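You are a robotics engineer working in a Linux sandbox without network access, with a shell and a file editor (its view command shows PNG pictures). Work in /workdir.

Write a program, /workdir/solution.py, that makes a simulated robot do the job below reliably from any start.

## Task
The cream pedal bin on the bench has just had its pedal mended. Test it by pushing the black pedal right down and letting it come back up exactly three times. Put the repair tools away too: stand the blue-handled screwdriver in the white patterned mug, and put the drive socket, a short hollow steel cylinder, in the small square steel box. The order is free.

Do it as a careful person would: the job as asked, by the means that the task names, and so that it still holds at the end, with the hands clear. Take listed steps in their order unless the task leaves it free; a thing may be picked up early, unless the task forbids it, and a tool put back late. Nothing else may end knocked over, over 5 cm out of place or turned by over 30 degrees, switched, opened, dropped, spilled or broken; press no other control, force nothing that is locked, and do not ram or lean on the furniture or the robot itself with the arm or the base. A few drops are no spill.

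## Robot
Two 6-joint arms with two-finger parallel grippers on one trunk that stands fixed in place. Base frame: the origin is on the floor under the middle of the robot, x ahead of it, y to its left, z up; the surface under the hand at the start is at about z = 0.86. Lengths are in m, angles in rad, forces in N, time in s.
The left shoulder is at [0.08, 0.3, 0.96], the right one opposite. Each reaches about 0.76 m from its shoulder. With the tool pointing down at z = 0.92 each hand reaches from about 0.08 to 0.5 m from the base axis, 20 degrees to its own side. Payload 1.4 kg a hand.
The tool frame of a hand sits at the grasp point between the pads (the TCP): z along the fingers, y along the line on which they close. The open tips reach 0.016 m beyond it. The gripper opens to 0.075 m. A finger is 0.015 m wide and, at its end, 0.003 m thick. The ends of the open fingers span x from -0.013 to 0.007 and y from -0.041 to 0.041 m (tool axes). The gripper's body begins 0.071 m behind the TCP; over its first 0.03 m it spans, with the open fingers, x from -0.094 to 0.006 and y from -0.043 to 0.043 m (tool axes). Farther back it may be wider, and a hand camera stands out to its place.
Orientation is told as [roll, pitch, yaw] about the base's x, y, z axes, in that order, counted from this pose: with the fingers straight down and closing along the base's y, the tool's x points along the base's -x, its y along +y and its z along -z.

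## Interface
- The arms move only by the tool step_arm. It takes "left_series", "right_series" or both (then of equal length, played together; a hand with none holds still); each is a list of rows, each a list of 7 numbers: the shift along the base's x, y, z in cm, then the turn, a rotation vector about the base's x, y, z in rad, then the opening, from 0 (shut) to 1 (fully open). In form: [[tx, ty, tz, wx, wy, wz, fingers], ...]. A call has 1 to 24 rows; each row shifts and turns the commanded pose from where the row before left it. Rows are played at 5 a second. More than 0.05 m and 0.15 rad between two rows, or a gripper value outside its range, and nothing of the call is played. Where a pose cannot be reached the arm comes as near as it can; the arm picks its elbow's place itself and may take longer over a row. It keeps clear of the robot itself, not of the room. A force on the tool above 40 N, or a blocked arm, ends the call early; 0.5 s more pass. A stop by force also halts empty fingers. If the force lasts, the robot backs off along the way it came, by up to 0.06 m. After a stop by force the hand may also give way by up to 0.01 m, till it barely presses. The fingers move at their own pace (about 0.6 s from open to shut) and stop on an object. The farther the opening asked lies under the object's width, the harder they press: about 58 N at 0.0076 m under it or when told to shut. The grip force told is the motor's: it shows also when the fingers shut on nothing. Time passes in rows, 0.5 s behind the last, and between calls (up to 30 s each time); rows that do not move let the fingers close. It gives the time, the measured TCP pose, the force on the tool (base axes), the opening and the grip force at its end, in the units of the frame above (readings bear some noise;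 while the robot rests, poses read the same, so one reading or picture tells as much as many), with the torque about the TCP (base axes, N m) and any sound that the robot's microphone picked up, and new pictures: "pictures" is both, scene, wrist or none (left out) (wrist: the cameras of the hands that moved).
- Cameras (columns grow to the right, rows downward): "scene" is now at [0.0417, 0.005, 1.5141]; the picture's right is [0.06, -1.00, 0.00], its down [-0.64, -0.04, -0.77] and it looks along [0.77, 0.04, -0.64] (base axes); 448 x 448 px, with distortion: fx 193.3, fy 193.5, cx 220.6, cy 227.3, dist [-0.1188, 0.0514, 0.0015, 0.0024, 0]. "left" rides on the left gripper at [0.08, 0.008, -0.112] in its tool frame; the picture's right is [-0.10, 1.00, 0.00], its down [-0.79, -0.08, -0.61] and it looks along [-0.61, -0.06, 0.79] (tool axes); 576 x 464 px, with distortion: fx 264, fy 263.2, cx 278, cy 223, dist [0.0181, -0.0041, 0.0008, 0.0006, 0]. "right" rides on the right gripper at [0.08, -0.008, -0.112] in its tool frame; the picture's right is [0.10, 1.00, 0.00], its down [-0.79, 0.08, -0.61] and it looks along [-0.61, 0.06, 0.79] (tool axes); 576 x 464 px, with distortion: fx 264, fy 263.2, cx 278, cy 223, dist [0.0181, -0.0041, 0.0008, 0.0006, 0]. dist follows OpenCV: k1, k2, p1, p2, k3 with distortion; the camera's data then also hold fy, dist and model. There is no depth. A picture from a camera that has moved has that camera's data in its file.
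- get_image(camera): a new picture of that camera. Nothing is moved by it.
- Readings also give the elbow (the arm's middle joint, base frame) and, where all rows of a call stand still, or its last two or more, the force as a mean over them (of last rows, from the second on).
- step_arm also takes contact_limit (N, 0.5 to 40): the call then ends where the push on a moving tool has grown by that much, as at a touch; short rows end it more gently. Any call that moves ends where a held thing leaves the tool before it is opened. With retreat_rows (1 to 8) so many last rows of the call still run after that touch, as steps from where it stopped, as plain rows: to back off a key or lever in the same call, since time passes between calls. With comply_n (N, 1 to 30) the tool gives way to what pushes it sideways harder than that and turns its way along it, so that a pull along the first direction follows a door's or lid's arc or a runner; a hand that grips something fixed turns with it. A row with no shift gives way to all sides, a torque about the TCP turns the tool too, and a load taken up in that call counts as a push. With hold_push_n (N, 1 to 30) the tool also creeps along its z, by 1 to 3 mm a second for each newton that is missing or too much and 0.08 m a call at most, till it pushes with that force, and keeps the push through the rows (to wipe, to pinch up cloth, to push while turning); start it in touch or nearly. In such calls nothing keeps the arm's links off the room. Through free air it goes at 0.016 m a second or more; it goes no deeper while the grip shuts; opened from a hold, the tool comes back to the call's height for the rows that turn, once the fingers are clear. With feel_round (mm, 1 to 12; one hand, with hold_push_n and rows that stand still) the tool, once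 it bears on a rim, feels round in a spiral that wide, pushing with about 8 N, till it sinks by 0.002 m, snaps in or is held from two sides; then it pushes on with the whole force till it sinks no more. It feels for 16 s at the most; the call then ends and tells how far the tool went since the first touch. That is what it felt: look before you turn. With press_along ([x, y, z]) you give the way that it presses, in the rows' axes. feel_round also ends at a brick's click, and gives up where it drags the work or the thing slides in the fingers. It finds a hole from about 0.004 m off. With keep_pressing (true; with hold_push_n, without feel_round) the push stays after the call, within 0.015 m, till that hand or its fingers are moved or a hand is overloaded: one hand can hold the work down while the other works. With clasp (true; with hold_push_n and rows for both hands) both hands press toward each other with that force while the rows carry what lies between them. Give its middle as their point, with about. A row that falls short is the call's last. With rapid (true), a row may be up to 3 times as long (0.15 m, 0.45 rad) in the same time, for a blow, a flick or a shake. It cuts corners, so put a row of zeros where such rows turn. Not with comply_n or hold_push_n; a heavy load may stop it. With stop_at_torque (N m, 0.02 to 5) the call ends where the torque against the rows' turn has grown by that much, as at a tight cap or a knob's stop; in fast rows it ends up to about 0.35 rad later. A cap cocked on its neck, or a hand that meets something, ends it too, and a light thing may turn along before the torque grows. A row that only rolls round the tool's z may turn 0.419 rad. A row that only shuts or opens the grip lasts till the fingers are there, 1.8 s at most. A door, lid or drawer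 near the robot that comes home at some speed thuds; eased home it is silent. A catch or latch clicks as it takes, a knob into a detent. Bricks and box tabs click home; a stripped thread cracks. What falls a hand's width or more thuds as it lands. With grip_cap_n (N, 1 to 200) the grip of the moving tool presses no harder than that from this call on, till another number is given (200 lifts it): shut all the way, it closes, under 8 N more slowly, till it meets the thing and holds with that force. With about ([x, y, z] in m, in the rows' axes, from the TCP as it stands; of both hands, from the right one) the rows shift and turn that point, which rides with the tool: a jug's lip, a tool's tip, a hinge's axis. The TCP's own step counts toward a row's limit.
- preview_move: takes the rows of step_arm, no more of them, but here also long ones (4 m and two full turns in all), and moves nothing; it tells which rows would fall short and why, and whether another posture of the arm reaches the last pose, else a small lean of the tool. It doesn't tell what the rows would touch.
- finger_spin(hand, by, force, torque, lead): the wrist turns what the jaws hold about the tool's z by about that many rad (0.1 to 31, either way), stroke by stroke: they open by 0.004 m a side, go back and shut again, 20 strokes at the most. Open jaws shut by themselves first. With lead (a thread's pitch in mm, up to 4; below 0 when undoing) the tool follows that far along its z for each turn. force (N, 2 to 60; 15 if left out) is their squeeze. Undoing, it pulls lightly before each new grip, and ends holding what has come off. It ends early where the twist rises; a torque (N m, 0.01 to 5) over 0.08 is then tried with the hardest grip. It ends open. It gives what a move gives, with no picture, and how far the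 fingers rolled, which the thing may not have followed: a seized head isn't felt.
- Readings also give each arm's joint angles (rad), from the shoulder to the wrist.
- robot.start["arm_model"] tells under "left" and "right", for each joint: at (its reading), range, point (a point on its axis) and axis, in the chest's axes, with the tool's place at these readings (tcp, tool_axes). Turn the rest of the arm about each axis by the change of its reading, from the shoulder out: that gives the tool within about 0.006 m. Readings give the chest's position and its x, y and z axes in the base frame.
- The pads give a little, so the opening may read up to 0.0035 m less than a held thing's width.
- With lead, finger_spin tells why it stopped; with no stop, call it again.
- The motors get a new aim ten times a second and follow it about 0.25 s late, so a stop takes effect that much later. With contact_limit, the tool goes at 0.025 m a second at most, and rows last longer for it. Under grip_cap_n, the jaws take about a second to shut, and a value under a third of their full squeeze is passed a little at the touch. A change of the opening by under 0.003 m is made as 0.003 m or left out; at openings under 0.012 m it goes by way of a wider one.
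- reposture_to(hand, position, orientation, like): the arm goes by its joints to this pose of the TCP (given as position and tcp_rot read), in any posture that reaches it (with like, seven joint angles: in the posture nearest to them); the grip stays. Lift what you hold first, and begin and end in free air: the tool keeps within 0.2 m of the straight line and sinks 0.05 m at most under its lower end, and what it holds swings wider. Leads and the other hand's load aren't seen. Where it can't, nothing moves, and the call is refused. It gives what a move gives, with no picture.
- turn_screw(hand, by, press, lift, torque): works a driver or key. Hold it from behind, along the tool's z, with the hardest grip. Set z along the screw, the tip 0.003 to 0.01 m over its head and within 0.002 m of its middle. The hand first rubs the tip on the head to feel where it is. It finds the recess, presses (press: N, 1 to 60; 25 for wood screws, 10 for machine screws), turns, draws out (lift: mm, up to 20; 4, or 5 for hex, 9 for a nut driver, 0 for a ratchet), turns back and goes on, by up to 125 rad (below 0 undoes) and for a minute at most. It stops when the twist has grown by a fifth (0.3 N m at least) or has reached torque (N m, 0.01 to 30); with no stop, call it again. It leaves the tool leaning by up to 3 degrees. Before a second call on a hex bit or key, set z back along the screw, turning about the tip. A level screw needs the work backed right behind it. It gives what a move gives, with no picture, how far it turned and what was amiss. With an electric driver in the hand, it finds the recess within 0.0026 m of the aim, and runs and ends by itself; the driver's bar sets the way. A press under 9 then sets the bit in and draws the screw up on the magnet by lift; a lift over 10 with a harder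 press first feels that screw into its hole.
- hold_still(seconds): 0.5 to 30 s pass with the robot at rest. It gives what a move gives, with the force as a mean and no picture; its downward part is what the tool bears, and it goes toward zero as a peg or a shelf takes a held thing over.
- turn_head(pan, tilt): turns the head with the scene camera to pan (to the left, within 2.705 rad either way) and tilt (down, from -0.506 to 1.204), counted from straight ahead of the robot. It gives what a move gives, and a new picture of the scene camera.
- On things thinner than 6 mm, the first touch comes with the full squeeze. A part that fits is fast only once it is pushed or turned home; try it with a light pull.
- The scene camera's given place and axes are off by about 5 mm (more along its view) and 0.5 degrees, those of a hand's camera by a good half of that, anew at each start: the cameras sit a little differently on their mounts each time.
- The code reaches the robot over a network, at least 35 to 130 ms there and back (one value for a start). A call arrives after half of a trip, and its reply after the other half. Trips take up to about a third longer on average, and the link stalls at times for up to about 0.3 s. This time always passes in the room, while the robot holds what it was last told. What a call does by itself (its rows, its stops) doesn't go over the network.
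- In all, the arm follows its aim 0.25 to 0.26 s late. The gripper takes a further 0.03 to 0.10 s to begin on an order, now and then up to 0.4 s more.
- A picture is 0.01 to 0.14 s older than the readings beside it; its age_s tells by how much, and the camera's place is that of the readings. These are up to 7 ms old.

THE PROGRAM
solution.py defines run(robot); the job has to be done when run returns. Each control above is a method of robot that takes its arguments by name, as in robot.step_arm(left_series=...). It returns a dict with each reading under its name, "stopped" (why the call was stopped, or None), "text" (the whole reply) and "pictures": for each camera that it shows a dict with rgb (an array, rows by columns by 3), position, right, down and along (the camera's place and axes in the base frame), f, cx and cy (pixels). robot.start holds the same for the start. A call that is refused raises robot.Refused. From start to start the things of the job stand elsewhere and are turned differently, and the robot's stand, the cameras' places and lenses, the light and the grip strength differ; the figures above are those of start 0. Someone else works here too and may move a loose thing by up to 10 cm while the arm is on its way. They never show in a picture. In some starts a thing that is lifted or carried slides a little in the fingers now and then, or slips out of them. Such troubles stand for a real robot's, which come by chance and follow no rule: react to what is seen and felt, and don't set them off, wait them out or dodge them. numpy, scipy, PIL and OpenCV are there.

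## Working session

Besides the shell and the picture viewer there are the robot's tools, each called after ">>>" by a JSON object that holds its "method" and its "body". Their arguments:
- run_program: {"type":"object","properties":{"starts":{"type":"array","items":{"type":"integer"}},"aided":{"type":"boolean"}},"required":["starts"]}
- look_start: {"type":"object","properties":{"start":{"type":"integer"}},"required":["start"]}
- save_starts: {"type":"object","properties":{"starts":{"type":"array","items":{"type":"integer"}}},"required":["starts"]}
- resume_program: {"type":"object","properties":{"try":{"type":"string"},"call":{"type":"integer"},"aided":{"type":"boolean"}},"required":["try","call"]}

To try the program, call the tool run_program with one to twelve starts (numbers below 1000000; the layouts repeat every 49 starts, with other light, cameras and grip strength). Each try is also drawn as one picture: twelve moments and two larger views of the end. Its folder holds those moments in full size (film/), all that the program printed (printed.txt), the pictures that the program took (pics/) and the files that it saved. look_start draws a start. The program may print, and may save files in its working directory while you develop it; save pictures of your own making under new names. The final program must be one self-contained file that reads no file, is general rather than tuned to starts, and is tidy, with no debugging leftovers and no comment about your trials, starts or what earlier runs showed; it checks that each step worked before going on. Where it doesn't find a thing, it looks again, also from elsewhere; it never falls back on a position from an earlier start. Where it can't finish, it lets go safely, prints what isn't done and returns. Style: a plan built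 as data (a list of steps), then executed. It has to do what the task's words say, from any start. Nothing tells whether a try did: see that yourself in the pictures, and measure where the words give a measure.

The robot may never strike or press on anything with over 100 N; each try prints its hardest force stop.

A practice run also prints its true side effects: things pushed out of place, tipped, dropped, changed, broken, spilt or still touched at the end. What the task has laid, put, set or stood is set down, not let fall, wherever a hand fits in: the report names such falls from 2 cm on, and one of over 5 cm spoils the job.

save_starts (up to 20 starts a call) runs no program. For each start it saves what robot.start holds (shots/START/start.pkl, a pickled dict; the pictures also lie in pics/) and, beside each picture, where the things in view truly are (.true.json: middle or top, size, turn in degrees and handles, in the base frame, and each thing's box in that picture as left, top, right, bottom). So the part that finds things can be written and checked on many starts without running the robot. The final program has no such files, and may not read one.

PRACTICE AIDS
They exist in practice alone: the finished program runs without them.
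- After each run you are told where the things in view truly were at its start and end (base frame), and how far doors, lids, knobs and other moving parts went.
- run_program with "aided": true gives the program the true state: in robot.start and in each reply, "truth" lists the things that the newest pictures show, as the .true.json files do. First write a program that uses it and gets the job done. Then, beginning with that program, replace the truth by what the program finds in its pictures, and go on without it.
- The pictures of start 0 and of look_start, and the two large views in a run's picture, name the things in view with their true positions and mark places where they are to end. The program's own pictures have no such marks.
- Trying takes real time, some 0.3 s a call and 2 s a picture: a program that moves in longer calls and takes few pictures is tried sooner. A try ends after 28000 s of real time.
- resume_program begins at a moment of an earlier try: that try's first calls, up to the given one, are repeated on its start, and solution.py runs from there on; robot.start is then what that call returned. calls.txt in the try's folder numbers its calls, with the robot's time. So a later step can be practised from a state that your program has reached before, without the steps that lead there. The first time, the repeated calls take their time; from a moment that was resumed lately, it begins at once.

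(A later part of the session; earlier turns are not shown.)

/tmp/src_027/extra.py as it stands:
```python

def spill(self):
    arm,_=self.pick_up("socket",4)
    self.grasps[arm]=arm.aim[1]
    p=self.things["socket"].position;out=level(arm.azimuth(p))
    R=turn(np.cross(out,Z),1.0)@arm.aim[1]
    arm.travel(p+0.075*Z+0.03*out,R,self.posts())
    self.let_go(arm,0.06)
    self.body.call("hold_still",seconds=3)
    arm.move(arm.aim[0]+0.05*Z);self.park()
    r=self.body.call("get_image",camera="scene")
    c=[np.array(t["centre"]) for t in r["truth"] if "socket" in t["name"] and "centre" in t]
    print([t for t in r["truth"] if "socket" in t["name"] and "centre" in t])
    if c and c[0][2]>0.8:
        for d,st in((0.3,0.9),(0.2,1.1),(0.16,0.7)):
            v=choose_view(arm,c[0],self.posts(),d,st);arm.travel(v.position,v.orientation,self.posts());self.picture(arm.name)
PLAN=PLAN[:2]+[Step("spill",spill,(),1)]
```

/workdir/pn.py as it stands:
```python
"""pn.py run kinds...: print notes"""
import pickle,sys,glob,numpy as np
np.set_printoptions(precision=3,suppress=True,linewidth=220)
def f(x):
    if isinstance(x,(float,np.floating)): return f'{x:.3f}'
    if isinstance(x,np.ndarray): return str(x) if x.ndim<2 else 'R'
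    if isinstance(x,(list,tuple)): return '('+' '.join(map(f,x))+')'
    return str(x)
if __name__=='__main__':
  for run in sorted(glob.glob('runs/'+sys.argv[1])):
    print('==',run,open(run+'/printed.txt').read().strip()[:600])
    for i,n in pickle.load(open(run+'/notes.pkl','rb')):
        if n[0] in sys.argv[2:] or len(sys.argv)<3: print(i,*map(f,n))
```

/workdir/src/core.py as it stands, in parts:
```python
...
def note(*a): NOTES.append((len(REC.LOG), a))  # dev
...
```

>>> {"method": "run_program", "body": {"starts": [1016,981,983,984,989,990,991,994,1000,1001]}}

```text
start 1016: the program ran to its end; ended at 255 s after 184 calls; force stops 0; side effects: none; picture: runs/034_start1016/film.png
truly, at the start (base frame, m): pedal middle [0.686, -0.1, 0.899], turned to -0.0 degrees (shut 0.0, open 6.0); 70 mm blue screwdriver middle [0.45, 0.077, 0.873], turned -118.0 degrees; site mug top [0.712, 0.161, 0.866], turned -77.0 degrees; 19 mm drive socket middle [0.573, -0.158, 0.875], turned 83.0 degrees; steel back box top [0.595, -0.345, 0.863], turned 166.0 degrees; steel back box middle [0.595, -0.345, 0.872], turned 166.0 degrees; stud finder middle [0.51, 0.52, 0.874], turned -80.0 degrees; patterned mug middle [0.716, 0.143, 0.913], turned -77.0 degrees; voltage pen middle [0.747, -0.438, 0.87], turned 85.0 degrees; voltage pen switch middle [0.742, -0.491, 0.884], turned to -0.0 degrees (shut 0.0, open 40.0)
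truly, at the end (base frame, m): pedal middle [0.686, -0.1, 0.899], turned to -0.0 degrees (shut 0.0, open 6.0); 70 mm blue screwdriver middle [0.735, 0.154, 0.951], turned 138.0 degrees; 19 mm drive socket middle [0.596, -0.35, 0.879], turned 71.0 degrees; steel back box top [0.595, -0.345, 0.863], turned 166.0 degrees; stud finder middle [0.51, 0.52, 0.874], turned -80.0 degrees; extractor nozzle middle [0.451, 0.827, 0.889], turned 1.0 degrees; laser stand crank middle [0.578, 0.82, 1.023], turned to -0.0 degrees (shut 0.0, open 1080.0)
truly, parts that move: pedal turns from 0 (shut) to 6 (open) degrees: -0 at the start, -0 to 6.5 on the way, -0 at the end; voltage pen switch turns from 0 (shut) to 40 (open) degrees: -0 at the start, -0 to -0 on the way, -0 at the end; laser stand crank turns from 0 (shut) to 1080 (open) degrees: -0 at the start, -0 to -0 on the way, -0 at the end; pedal bin lid turns from 0 (shut) to 94 (open) degrees: -0 at the start, -0 to 28 on the way, -0 at the end; stud finder switch turns from 0 (shut) to 40 (open) degrees: -0 at the start, -0 to -0 on the way, -0 at the end; wall screw slides from 0 (shut) to 20 (open) mm: 0 at the start, 0 to 0 on the way, 0 at the end
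MIMIC slip 20 [ 0.5709 -0.1596  0.9242]
put the socket in the box: stopped: the held thing has left the tool
MIMIC slip 139 [0.4825 0.1139 0.906 ]
stand the screwdriver in the mug: stopped: the held thing has left the tool
All done.

start 981: the program ran to its end; ended at 378 s after 226 calls; force stops 0; side effects: none; picture: runs/034_start981/film.png
truly, at the start (base frame, m): pedal middle [0.64, -0.05, 0.899], turned to -0.0 degrees (shut 0.0, open 6.0); 70 mm blue screwdriver middle [0.405, 0.162, 0.873], turned -134.0 degrees; site mug top [0.694, 0.135, 0.866], turned 5.0 degrees; 19 mm drive socket middle [0.465, -0.283, 0.875], turned 54.0 degrees; steel back box top [0.625, -0.297, 0.863], turned -166.0 degrees; steel back box middle [0.625, -0.297, 0.872], turned -166.0 degrees; stud finder middle [0.41, 0.57, 0.874], turned -80.0 degrees; voltage pen middle [0.701, -0.388, 0.87], turned 85.0 degrees; patterned mug middle [0.713, 0.136, 0.913], turned 5.0 degrees
truly, at the end (base frame, m): pedal middle [0.64, -0.05, 0.899], turned to -0.0 degrees (shut 0.0, open 6.0); 70 mm blue screwdriver middle [0.684, 0.139, 0.951], turned 33.0 degrees; site mug top [0.694, 0.135, 0.866], turned 5.0 degrees; 19 mm drive socket middle [0.602, -0.292, 0.879], turned 35.0 degrees; steel back box top [0.624, -0.297, 0.863], turned -166.0 degrees; stud finder middle [0.41, 0.57, 0.874], turned -80.0 degrees; line laser middle [0.53, 0.87, 0.97], turned -90.0 degrees
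truly, parts that move: pedal turns from 0 (shut) to 6 (open) degrees: -0 at the start, -0 to 6.5 on the way, -0 at the end; voltage pen switch turns from 0 (shut) to 40 (open) degrees: -0 at the start, -0 to -0 on the way, -0 at the end; pedal bin lid turns from 0 (shut) to 94 (open) degrees: -0 at the start, -0 to 29.4 on the way, -0 at the end; laser stand crank turns from 0 (shut) to 1080 (open) degrees: -0 at the start, -0 to -0 on the way, -0 at the end; laser head slides from 0 (shut) to 60 (open) mm: -0 at the start, -0 to -0 on the way, -0 at the end; stud finder switch turns from 0 (shut) to 40 (open) degrees: -0 at the start, -0 to -0 on the way, -0 at the end; wall screw slides from 0 (shut) to 20 (open) mm: 0 at the start, 0 to 0 on the way, 0 at the end
MIMIC slip 23 [ 0.5973 -0.2926  0.9671]
put the socket in the box: stopped: the held thing has left the tool
put the socket in the box: no hand can grasp the socket
put the socket in the box: no hand can grasp the socket
put the socket in the box: no hand can grasp the socket
put the socket in the box: no hand can grasp the socket
MIMIC slip 157 [0.5741 0.1786 1.0428]
stand the screwdriver in the mug: stopped: the held thing has left the tool
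Not done: put the socket in the box

start 983: the program ran to its end; ended at 270 s after 186 calls; force stops 0; side effects: none; picture: runs/034_start983/film.png
truly, at the start (base frame, m): pedal middle [0.6, 0.071, 0.899], turned to -0.0 degrees (shut 0.0, open 6.0); 70 mm blue screwdriver middle [0.459, 0.23, 0.873], turned 127.0 degrees; 19 mm drive socket middle [0.481, -0.124, 0.875], turned 79.0 degrees; steel back box top [0.486, -0.214, 0.863], turned -176.0 degrees; steel back box middle [0.486, -0.214, 0.872], turned -176.0 degrees; patterned mug middle [0.557, 0.424, 0.913], turned 77.0 degrees; voltage pen middle [0.661, -0.267, 0.87], turned 85.0 degrees; stud finder middle [0.51, 0.57, 0.874], turned -80.0 degrees; pedal bin middle [0.75, 0.071, 1.032], turned -90.0 degrees
truly, at the end (base frame, m): pedal middle [0.6, 0.071, 0.899], turned to -0.0 degrees (shut 0.0, open 6.0); 70 mm blue screwdriver middle [0.563, 0.398, 0.942], turned 148.0 degrees; site mug top [0.553, 0.406, 0.866], turned 77.0 degrees; 19 mm drive socket middle [0.493, -0.213, 0.876], turned 132.0 degrees; steel back box top [0.488, -0.216, 0.863], turned -176.0 degrees; stud finder middle [0.51, 0.57, 0.874], turned -80.0 degrees; extractor nozzle middle [0.451, 0.877, 0.889], turned 1.0 degrees; patterned mug middle [0.557, 0.424, 0.913], turned 77.0 degrees
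truly, parts that move: pedal turns from 0 (shut) to 6 (open) degrees: -0 at the start, -0 to 6.5 on the way, -0 at the end; pedal bin lid turns from 0 (shut) to 94 (open) degrees: -0 at the start, -0 to 26.4 on the way, -0 at the end; voltage pen switch turns from 0 (shut) to 40 (open) degrees: -0 at the start, -0 to -0 on the way, -0 at the end; stud finder switch turns from 0 (shut) to 40 (open) degrees: -0 at the start, -0 to -0 on the way, -0 at the end
MIMIC slip 20 [ 0.4777 -0.1238  0.9181]
put the socket in the box: stopped: the held thing has left the tool
MIMIC slip 141 [0.4799 0.1944 0.9079]
stand the screwdriver in the mug: stopped: the held thing has left the tool
All done.

start 984: the program ran to its end; ended at 450 s after 255 calls; force stops 0; side effects: none; picture: runs/034_start984/film.png
truly, at the start (base frame, m): pedal middle [0.6, -0.068, 0.899], turned to -0.0 degrees (shut 0.0, open 6.0); 70 mm blue screwdriver middle [0.449, 0.048, 0.873], turned -66.0 degrees; site mug top [0.753, 0.189, 0.866], turned 162.0 degrees; 19 mm drive socket middle [0.524, -0.113, 0.875], turned 37.0 degrees; steel back box middle [0.535, -0.407, 0.872], turned -102.0 degrees; stud finder middle [0.51, 0.52, 0.874], turned -80.0 degrees; voltage pen middle [0.661, -0.406, 0.87], turned 85.0 degrees; voltage pen switch middle [0.656, -0.459, 0.884], turned to -0.0 degrees (shut 0.0, open 40.0); patterned mug middle [0.735, 0.195, 0.913], turned 162.0 degrees; pedal bin middle [0.75, -0.068, 1.032], turned -90.0 degrees
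truly, at the end (base frame, m): pedal middle [0.6, -0.068, 0.899], turned to -0.0 degrees (shut 0.0, open 6.0); 70 mm blue screwdriver middle [0.754, 0.192, 0.951], turned -142.0 degrees; site mug top [0.753, 0.189, 0.866], turned 162.0 degrees; 19 mm drive socket middle [0.514, -0.397, 0.879], turned -25.0 degrees; steel back box top [0.532, -0.407, 0.863], turned -100.0 degrees; stud finder middle [0.51, 0.52, 0.874], turned -80.0 degrees; extractor nozzle middle [0.451, 0.827, 0.889], turned 1.0 degrees; steel back box middle [0.532, -0.407, 0.872], turned -100.0 degrees
truly, parts that move: pedal turns from 0 (shut) to 6 (open) degrees: -0 at the start, -0 to 6.5 on the way, -0 at the end; voltage pen switch turns from 0 (shut) to 40 (open) degrees: -0 at the start, -0 to -0 on the way, -0 at the end; pedal bin lid turns from 0 (shut) to 94 (open) degrees: -0 at the start, -0 to 24.5 on the way, -0 at the end; laser stand crank turns from 0 (shut) to 1080 (open) degrees: -0 at the start, -0 to -0 on the way, -0 at the end; stud finder switch turns from 0 (shut) to 40 (open) degrees: -0 at the start, -0 to -0 on the way, -0 at the end; wall screw slides from 0 (shut) to 20 (open) mm: 0 at the start, 0 to 0 on the way, 0 at the end
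MIMIC slip 26 [ 0.5305 -0.3982  0.9122]
put the socket in the box: stopped: the held thing has left the tool
put the socket in the box: no hand can grasp the socket
put the socket in the box: no hand can grasp the socket
put the socket in the box: no hand can grasp the socket
put the socket in the box: no hand can grasp the socket
MIMIC slip 182 [0.4197 0.0941 0.8997]
stand the screwdriver in the mug: stopped: the held thing has left the tool
Not done: put the socket in the box

start 989: the program ran to its end; ended at 384 s after 241 calls; force stops 0; side effects: none; picture: runs/034_start989/film.png
truly, at the start (base frame, m): pedal middle [0.6, -0.042, 0.899], turned to -0.0 degrees (shut 0.0, open 6.0); 70 mm blue screwdriver middle [0.422, 0.263, 0.873], turned 105.0 degrees; site mug top [0.638, 0.29, 0.866], turned -20.0 degrees; 19 mm drive socket middle [0.422, -0.104, 0.875], turned 17.0 degrees; steel back box top [0.539, -0.221, 0.863], turned -135.0 degrees; steel back box middle [0.539, -0.221, 0.872], turned -135.0 degrees; voltage pen middle [0.661, -0.38, 0.87], turned 85.0 degrees; patterned mug middle [0.656, 0.284, 0.913], turned -20.0 degrees; pedal bin middle [0.75, -0.042, 1.032], turned -90.0 degrees
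truly, at the end (base frame, m): pedal middle [0.6, -0.042, 0.899], turned to -0.0 degrees (shut 0.0, open 6.0); 70 mm blue screwdriver middle [0.625, 0.288, 0.943], turned 20.0 degrees; 19 mm drive socket middle [0.486, -0.217, 0.872], turned -43.0 degrees; steel back box top [0.548, -0.228, 0.863], turned -137.0 degrees; stud finder middle [0.51, 0.62, 0.874], turned -80.0 degrees; extractor nozzle middle [0.451, 0.927, 0.889], turned 1.0 degrees
truly, parts that move: pedal turns from 0 (shut) to 6 (open) degrees: -0 at the start, -0 to 6.5 on the way, -0 at the end; pedal bin lid turns from 0 (shut) to 94 (open) degrees: -0 at the start, -0 to 40 on the way, -0 at the end; stud finder switch turns from 0 (shut) to 40 (open) degrees: -0 at the start, -0 to -0 on the way, -0 at the end; voltage pen switch turns from 0 (shut) to 40 (open) degrees: -0 at the start, -0 to -0 on the way, -0 at the end; wall screw slides from 0 (shut) to 20 (open) mm: 0 at the start, 0 to 0 on the way, 0 at the end
MIMIC slip 23 [ 0.4873 -0.1672  0.9728]
put the socket in the box: stopped: the held thing has left the tool
put the socket in the box: the fingers did not get the socket
put the socket in the box: the right hand is stopped 0.022 m too high
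put the socket in the box: the right hand is stopped 0.022 m too high
put the socket in the box: the fingers did not get the socket
MIMIC slip 197 [0.5475 0.2575 1.0722]
stand the screwdriver in the mug: stopped: the held thing has left the tool
Not done: put the socket in the box

start 990: the program ran to its end; ended at 210 s after 149 calls; force stops 0; side effects: none; picture: runs/034_start990/film.png
truly, at the start (base frame, m): pedal middle [0.6, -0.001, 0.899], turned to -0.0 degrees (shut 0.0, open 6.0); 70 mm blue screwdriver middle [0.55, 0.13, 0.873], turned 61.0 degrees; 19 mm drive socket middle [0.545, -0.041, 0.875], turned -116.0 degrees; steel back box top [0.595, -0.248, 0.863], turned -179.0 degrees; patterned mug middle [0.539, 0.313, 0.913], turned -128.0 degrees; steel back box middle [0.595, -0.248, 0.872], turned -179.0 degrees; voltage pen middle [0.661, -0.339, 0.87], turned 85.0 degrees; stud finder middle [0.51, 0.57, 0.874], turned -80.0 degrees
truly, at the end (base frame, m): pedal middle [0.6, -0.001, 0.899], turned to -0.0 degrees (shut 0.0, open 6.0); 70 mm blue screwdriver middle [0.903, 0.343, 0.873], turned -8.0 degrees; 19 mm drive socket middle [0.596, -0.252, 0.879], turned -89.0 degrees; steel back box top [0.596, -0.248, 0.863], turned -179.0 degrees; stud finder middle [0.51, 0.57, 0.874], turned -80.0 degrees; extractor nozzle middle [0.451, 0.877, 0.889], turned 1.0 degrees; patterned mug middle [0.539, 0.313, 0.913], turned -127.0 degrees
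truly, parts that move: pedal turns from 0 (shut) to 6 (open) degrees: -0 at the start, -0 to 6.5 on the way, -0 at the end; pedal bin lid turns from 0 (shut) to 94 (open) degrees: -0 at the start, -0 to 19.7 on the way, -0 at the end; voltage pen switch turns from 0 (shut) to 40 (open) degrees: -0 at the start, -0 to -0 on the way, -0 at the end
MIMIC slip 23 [ 0.5612 -0.1354  0.9562]
put the socket in the box: stopped: the held thing has left the tool
MIMIC slip 134 [0.5322 0.3412 1.0943]
stand the screwdriver in the mug: stopped: the held thing has left the tool
stand the screwdriver in the mug: no hand can grasp the screwdriver
stand the screwdriver in the mug: no hand can grasp the screwdriver
stand the screwdriver in the mug: no hand can grasp the screwdriver
stand the screwdriver in the mug: no hand can grasp the screwdriver
Not done: stand the screwdriver in the mug

start 991: the program ran to its end; ended at 382 s after 218 calls; force stops 0; side effects: none; picture: runs/034_start991/film.png
truly, at the start (base frame, m): pedal middle [0.6, 0.014, 0.899], turned to -0.0 degrees (shut 0.0, open 6.0); 70 mm blue screwdriver middle [0.457, 0.154, 0.873], turned -11.0 degrees; site mug top [0.716, 0.327, 0.866], turned -58.0 degrees; 19 mm drive socket middle [0.434, -0.036, 0.875], turned -180.0 degrees; steel back box top [0.462, -0.159, 0.863], turned -101.0 degrees; steel back box middle [0.462, -0.159, 0.872], turned -101.0 degrees; voltage pen middle [0.661, -0.324, 0.87], turned 85.0 degrees; stud finder middle [0.51, 0.57, 0.874], turned -80.0 degrees; patterned mug middle [0.726, 0.311, 0.913], turned -58.0 degrees
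truly, at the end (base frame, m): pedal middle [0.6, 0.014, 0.899], turned to -0.0 degrees (shut 0.0, open 6.0); 70 mm blue screwdriver middle [0.728, 0.321, 0.943], turned 132.0 degrees; site mug top [0.716, 0.327, 0.866], turned -58.0 degrees; 19 mm drive socket middle [0.454, -0.146, 0.876], turned -171.0 degrees; steel back box top [0.46, -0.157, 0.863], turned -101.0 degrees; stud finder middle [0.51, 0.57, 0.874], turned -80.0 degrees; extractor nozzle middle [0.451, 0.877, 0.889], turned 1.0 degrees
truly, parts that move: pedal turns from 0 (shut) to 6 (open) degrees: -0 at the start, -0 to 6.5 on the way, -0 at the end; pedal bin lid turns from 0 (shut) to 94 (open) degrees: -0 at the start, -0 to 26.4 on the way, -0 at the end; stud finder switch turns from 0 (shut) to 40 (open) degrees: -0 at the start, -0 to -0 on the way, -0 at the end; voltage pen switch turns from 0 (shut) to 40 (open) degrees: -0 at the start, -0 to -0 on the way, -0 at the end; wall screw slides from 0 (shut) to 20 (open) mm: 0 at the start, 0 to 0 on the way, 0 at the end
MIMIC slip 25 [ 0.4609 -0.1653  0.9283]
put the socket in the box: stopped: the held thing has left the tool
put the socket in the box: no hand can grasp the socket
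put the socket in the box: no hand can grasp the socket
put the socket in the box: no hand can grasp the socket
put the socket in the box: the hand's camera does not see the socket
MIMIC slip 165 [0.4022 0.1647 0.8861]
stand the screwdriver in the mug: stopped: the held thing has left the tool
Not done: put the socket in the box

start 994: the program ran to its end; ended at 209 s after 142 calls; force stops 0; side effects: none; picture: runs/034_start994/film.png
truly, at the start (base frame, m): pedal middle [0.6, -0.137, 0.899], turned to -0.0 degrees (shut 0.0, open 6.0); 70 mm blue screwdriver middle [0.459, 0.032, 0.873], turned 55.0 degrees; site mug top [0.671, 0.104, 0.866], turned 131.0 degrees; 19 mm drive socket middle [0.524, -0.203, 0.875], turned -49.0 degrees; steel back box top [0.516, -0.462, 0.863], turned -155.0 degrees; steel back box middle [0.516, -0.462, 0.872], turned -155.0 degrees; stud finder middle [0.51, 0.57, 0.874], turned -80.0 degrees; voltage pen middle [0.661, -0.475, 0.87], turned 85.0 degrees; patterned mug middle [0.659, 0.118, 0.913], turned 131.0 degrees; voltage pen switch middle [0.656, -0.528, 0.884], turned to -0.0 degrees (shut 0.0, open 40.0); pedal bin middle [0.75, -0.137, 1.032], turned -90.0 degrees
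truly, at the end (base frame, m): pedal middle [0.6, -0.137, 0.899], turned to -0.0 degrees (shut 0.0, open 6.0); 70 mm blue screwdriver middle [0.746, 0.019, 0.873], turned -149.0 degrees; site mug top [0.671, 0.104, 0.866], turned 131.0 degrees; 19 mm drive socket middle [0.521, -0.472, 0.879], turned -86.0 degrees; steel back box top [0.517, -0.466, 0.863], turned -156.0 degrees; steel back box middle [0.517, -0.466, 0.872], turned -156.0 degrees; voltage pen switch middle [0.656, -0.528, 0.884], turned to -0.0 degrees (shut 0.0, open 40.0)
truly, parts that move: pedal turns from 0 (shut) to 6 (open) degrees: -0 at the start, -0 to 6.5 on the way, -0 at the end; voltage pen switch turns from 0 (shut) to 40 (open) degrees: -0 at the start, -0 to -0 on the way, -0 at the end; pedal bin lid turns from 0 (shut) to 94 (open) degrees: -0 at the start, -0 to 15.1 on the way, -0 at the end
MIMIC slip 20 [ 0.5229 -0.2005  0.9146]
put the socket in the box: stopped: the held thing has left the tool
MIMIC slip 127 [0.6398 0.0649 1.0676]
stand the screwdriver in the mug: stopped: the held thing has left the tool
stand the screwdriver in the mug: no hand can grasp the screwdriver
stand the screwdriver in the mug: no hand can grasp the screwdriver
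stand the screwdriver in the mug: no hand can grasp the screwdriver
stand the screwdriver in the mug: no hand can grasp the screwdriver
Not done: stand the screwdriver in the mug

start 1000: the program ran to its end; ended at 238 s after 189 calls; force stops 0; side effects: none; picture: runs/034_start1000/film.png
truly, at the start (base frame, m): pedal middle [0.6, 0.012, 0.899], turned to -0.0 degrees (shut 0.0, open 6.0); 70 mm blue screwdriver middle [0.451, 0.199, 0.873], turned 96.0 degrees; 19 mm drive socket middle [0.478, -0.123, 0.875], turned -51.0 degrees; steel back box top [0.58, -0.297, 0.863], turned -79.0 degrees; steel back box middle [0.58, -0.297, 0.872], turned -79.0 degrees; patterned mug middle [0.62, 0.315, 0.913], turned 125.0 degrees; voltage pen middle [0.661, -0.326, 0.87], turned 85.0 degrees; stud finder middle [0.51, 0.57, 0.874], turned -80.0 degrees
truly, at the end (base frame, m): pedal middle [0.6, 0.012, 0.899], turned to -0.0 degrees (shut 0.0, open 6.0); 70 mm blue screwdriver middle [0.628, 0.301, 0.951], turned 119.0 degrees; 19 mm drive socket middle [0.581, -0.295, 0.879], turned -96.0 degrees; steel back box top [0.58, -0.298, 0.863], turned -79.0 degrees; stud finder middle [0.51, 0.57, 0.874], turned -80.0 degrees; extractor nozzle middle [0.451, 0.877, 0.889], turned 1.0 degrees
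truly, parts that move: pedal turns from 0 (shut) to 6 (open) degrees: -0 at the start, -0 to 6.5 on the way, -0 at the end; pedal bin lid turns from 0 (shut) to 94 (open) degrees: -0 at the start, -0 to 22.8 on the way, -0 at the end; stud finder switch turns from 0 (shut) to 40 (open) degrees: -0 at the start, -0 to -0 on the way, -0 at the end; voltage pen switch turns from 0 (shut) to 40 (open) degrees: -0 at the start, -0 to -0 on the way, -0 at the end; wall screw slides from 0 (shut) to 20 (open) mm: 0 at the start, 0 to 0 on the way, 0 at the end
MIMIC slip 21 [ 0.466  -0.1289  0.8831]
put the socket in the box: stopped: the held thing has left the tool
MIMIC slip 135 [0.4527 0.1543 0.8869]
stand the screwdriver in the mug: stopped: the held thing has left the tool
All done.

start 1001: the program ran to its end; ended at 245 s after 174 calls; force stops 0; side effects: none; picture: runs/034_start1001/film.png
truly, at the start (base frame, m): pedal middle [0.609, 0.05, 0.899], turned to -0.0 degrees (shut 0.0, open 6.0); 70 mm blue screwdriver middle [0.453, 0.251, 0.873], turned 48.0 degrees; site mug top [0.763, 0.344, 0.866], turned -159.0 degrees; 19 mm drive socket middle [0.549, -0.184, 0.875], turned 104.0 degrees; steel back box top [0.49, -0.285, 0.863], turned -169.0 degrees; steel back box middle [0.49, -0.285, 0.872], turned -169.0 degrees; voltage pen middle [0.67, -0.288, 0.87], turned 85.0 degrees; patterned mug middle [0.746, 0.337, 0.913], turned -159.0 degrees; pedal bin middle [0.759, 0.05, 1.032], turned -90.0 degrees
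truly, at the end (base frame, m): pedal middle [0.609, 0.05, 0.899], turned to -0.0 degrees (shut 0.0, open 6.0); 70 mm blue screwdriver middle [0.75, 0.346, 0.943], turned -25.0 degrees; site mug top [0.763, 0.344, 0.866], turned -159.0 degrees; 19 mm drive socket middle [0.487, -0.284, 0.879], turned 52.0 degrees; steel back box top [0.49, -0.285, 0.863], turned -169.0 degrees; stud finder switch middle [0.408, 0.67, 0.893], turned to -0.0 degrees (shut 0.0, open 40.0); stud finder middle [0.41, 0.67, 0.874], turned -80.0 degrees; steel back box middle [0.49, -0.285, 0.872], turned -169.0 degrees
truly, parts that move: pedal turns from 0 (shut) to 6 (open) degrees: -0 at the start, -0 to 6.5 on the way, -0 at the end; stud finder switch turns from 0 (shut) to 40 (open) degrees: -0 at the start, -0 to -0 on the way, -0 at the end; pedal bin lid turns from 0 (shut) to 94 (open) degrees: -0 at the start, -0 to 20.8 on the way, -0 at the end; voltage pen switch turns from 0 (shut) to 40 (open) degrees: -0 at the start, -0 to -0 on the way, -0 at the end; wall screw slides from 0 (shut) to 20 (open) mm: 0 at the start, 0 to 0 on the way, 0 at the end
MIMIC slip 19 [ 0.5407 -0.1844  0.9188]
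put the socket in the box: stopped: the held thing has left the tool
MIMIC slip 127 [0.4244 0.2082 0.9138]
stand the screwdriver in the mug: stopped: the held thing has left the tool
All done.
```

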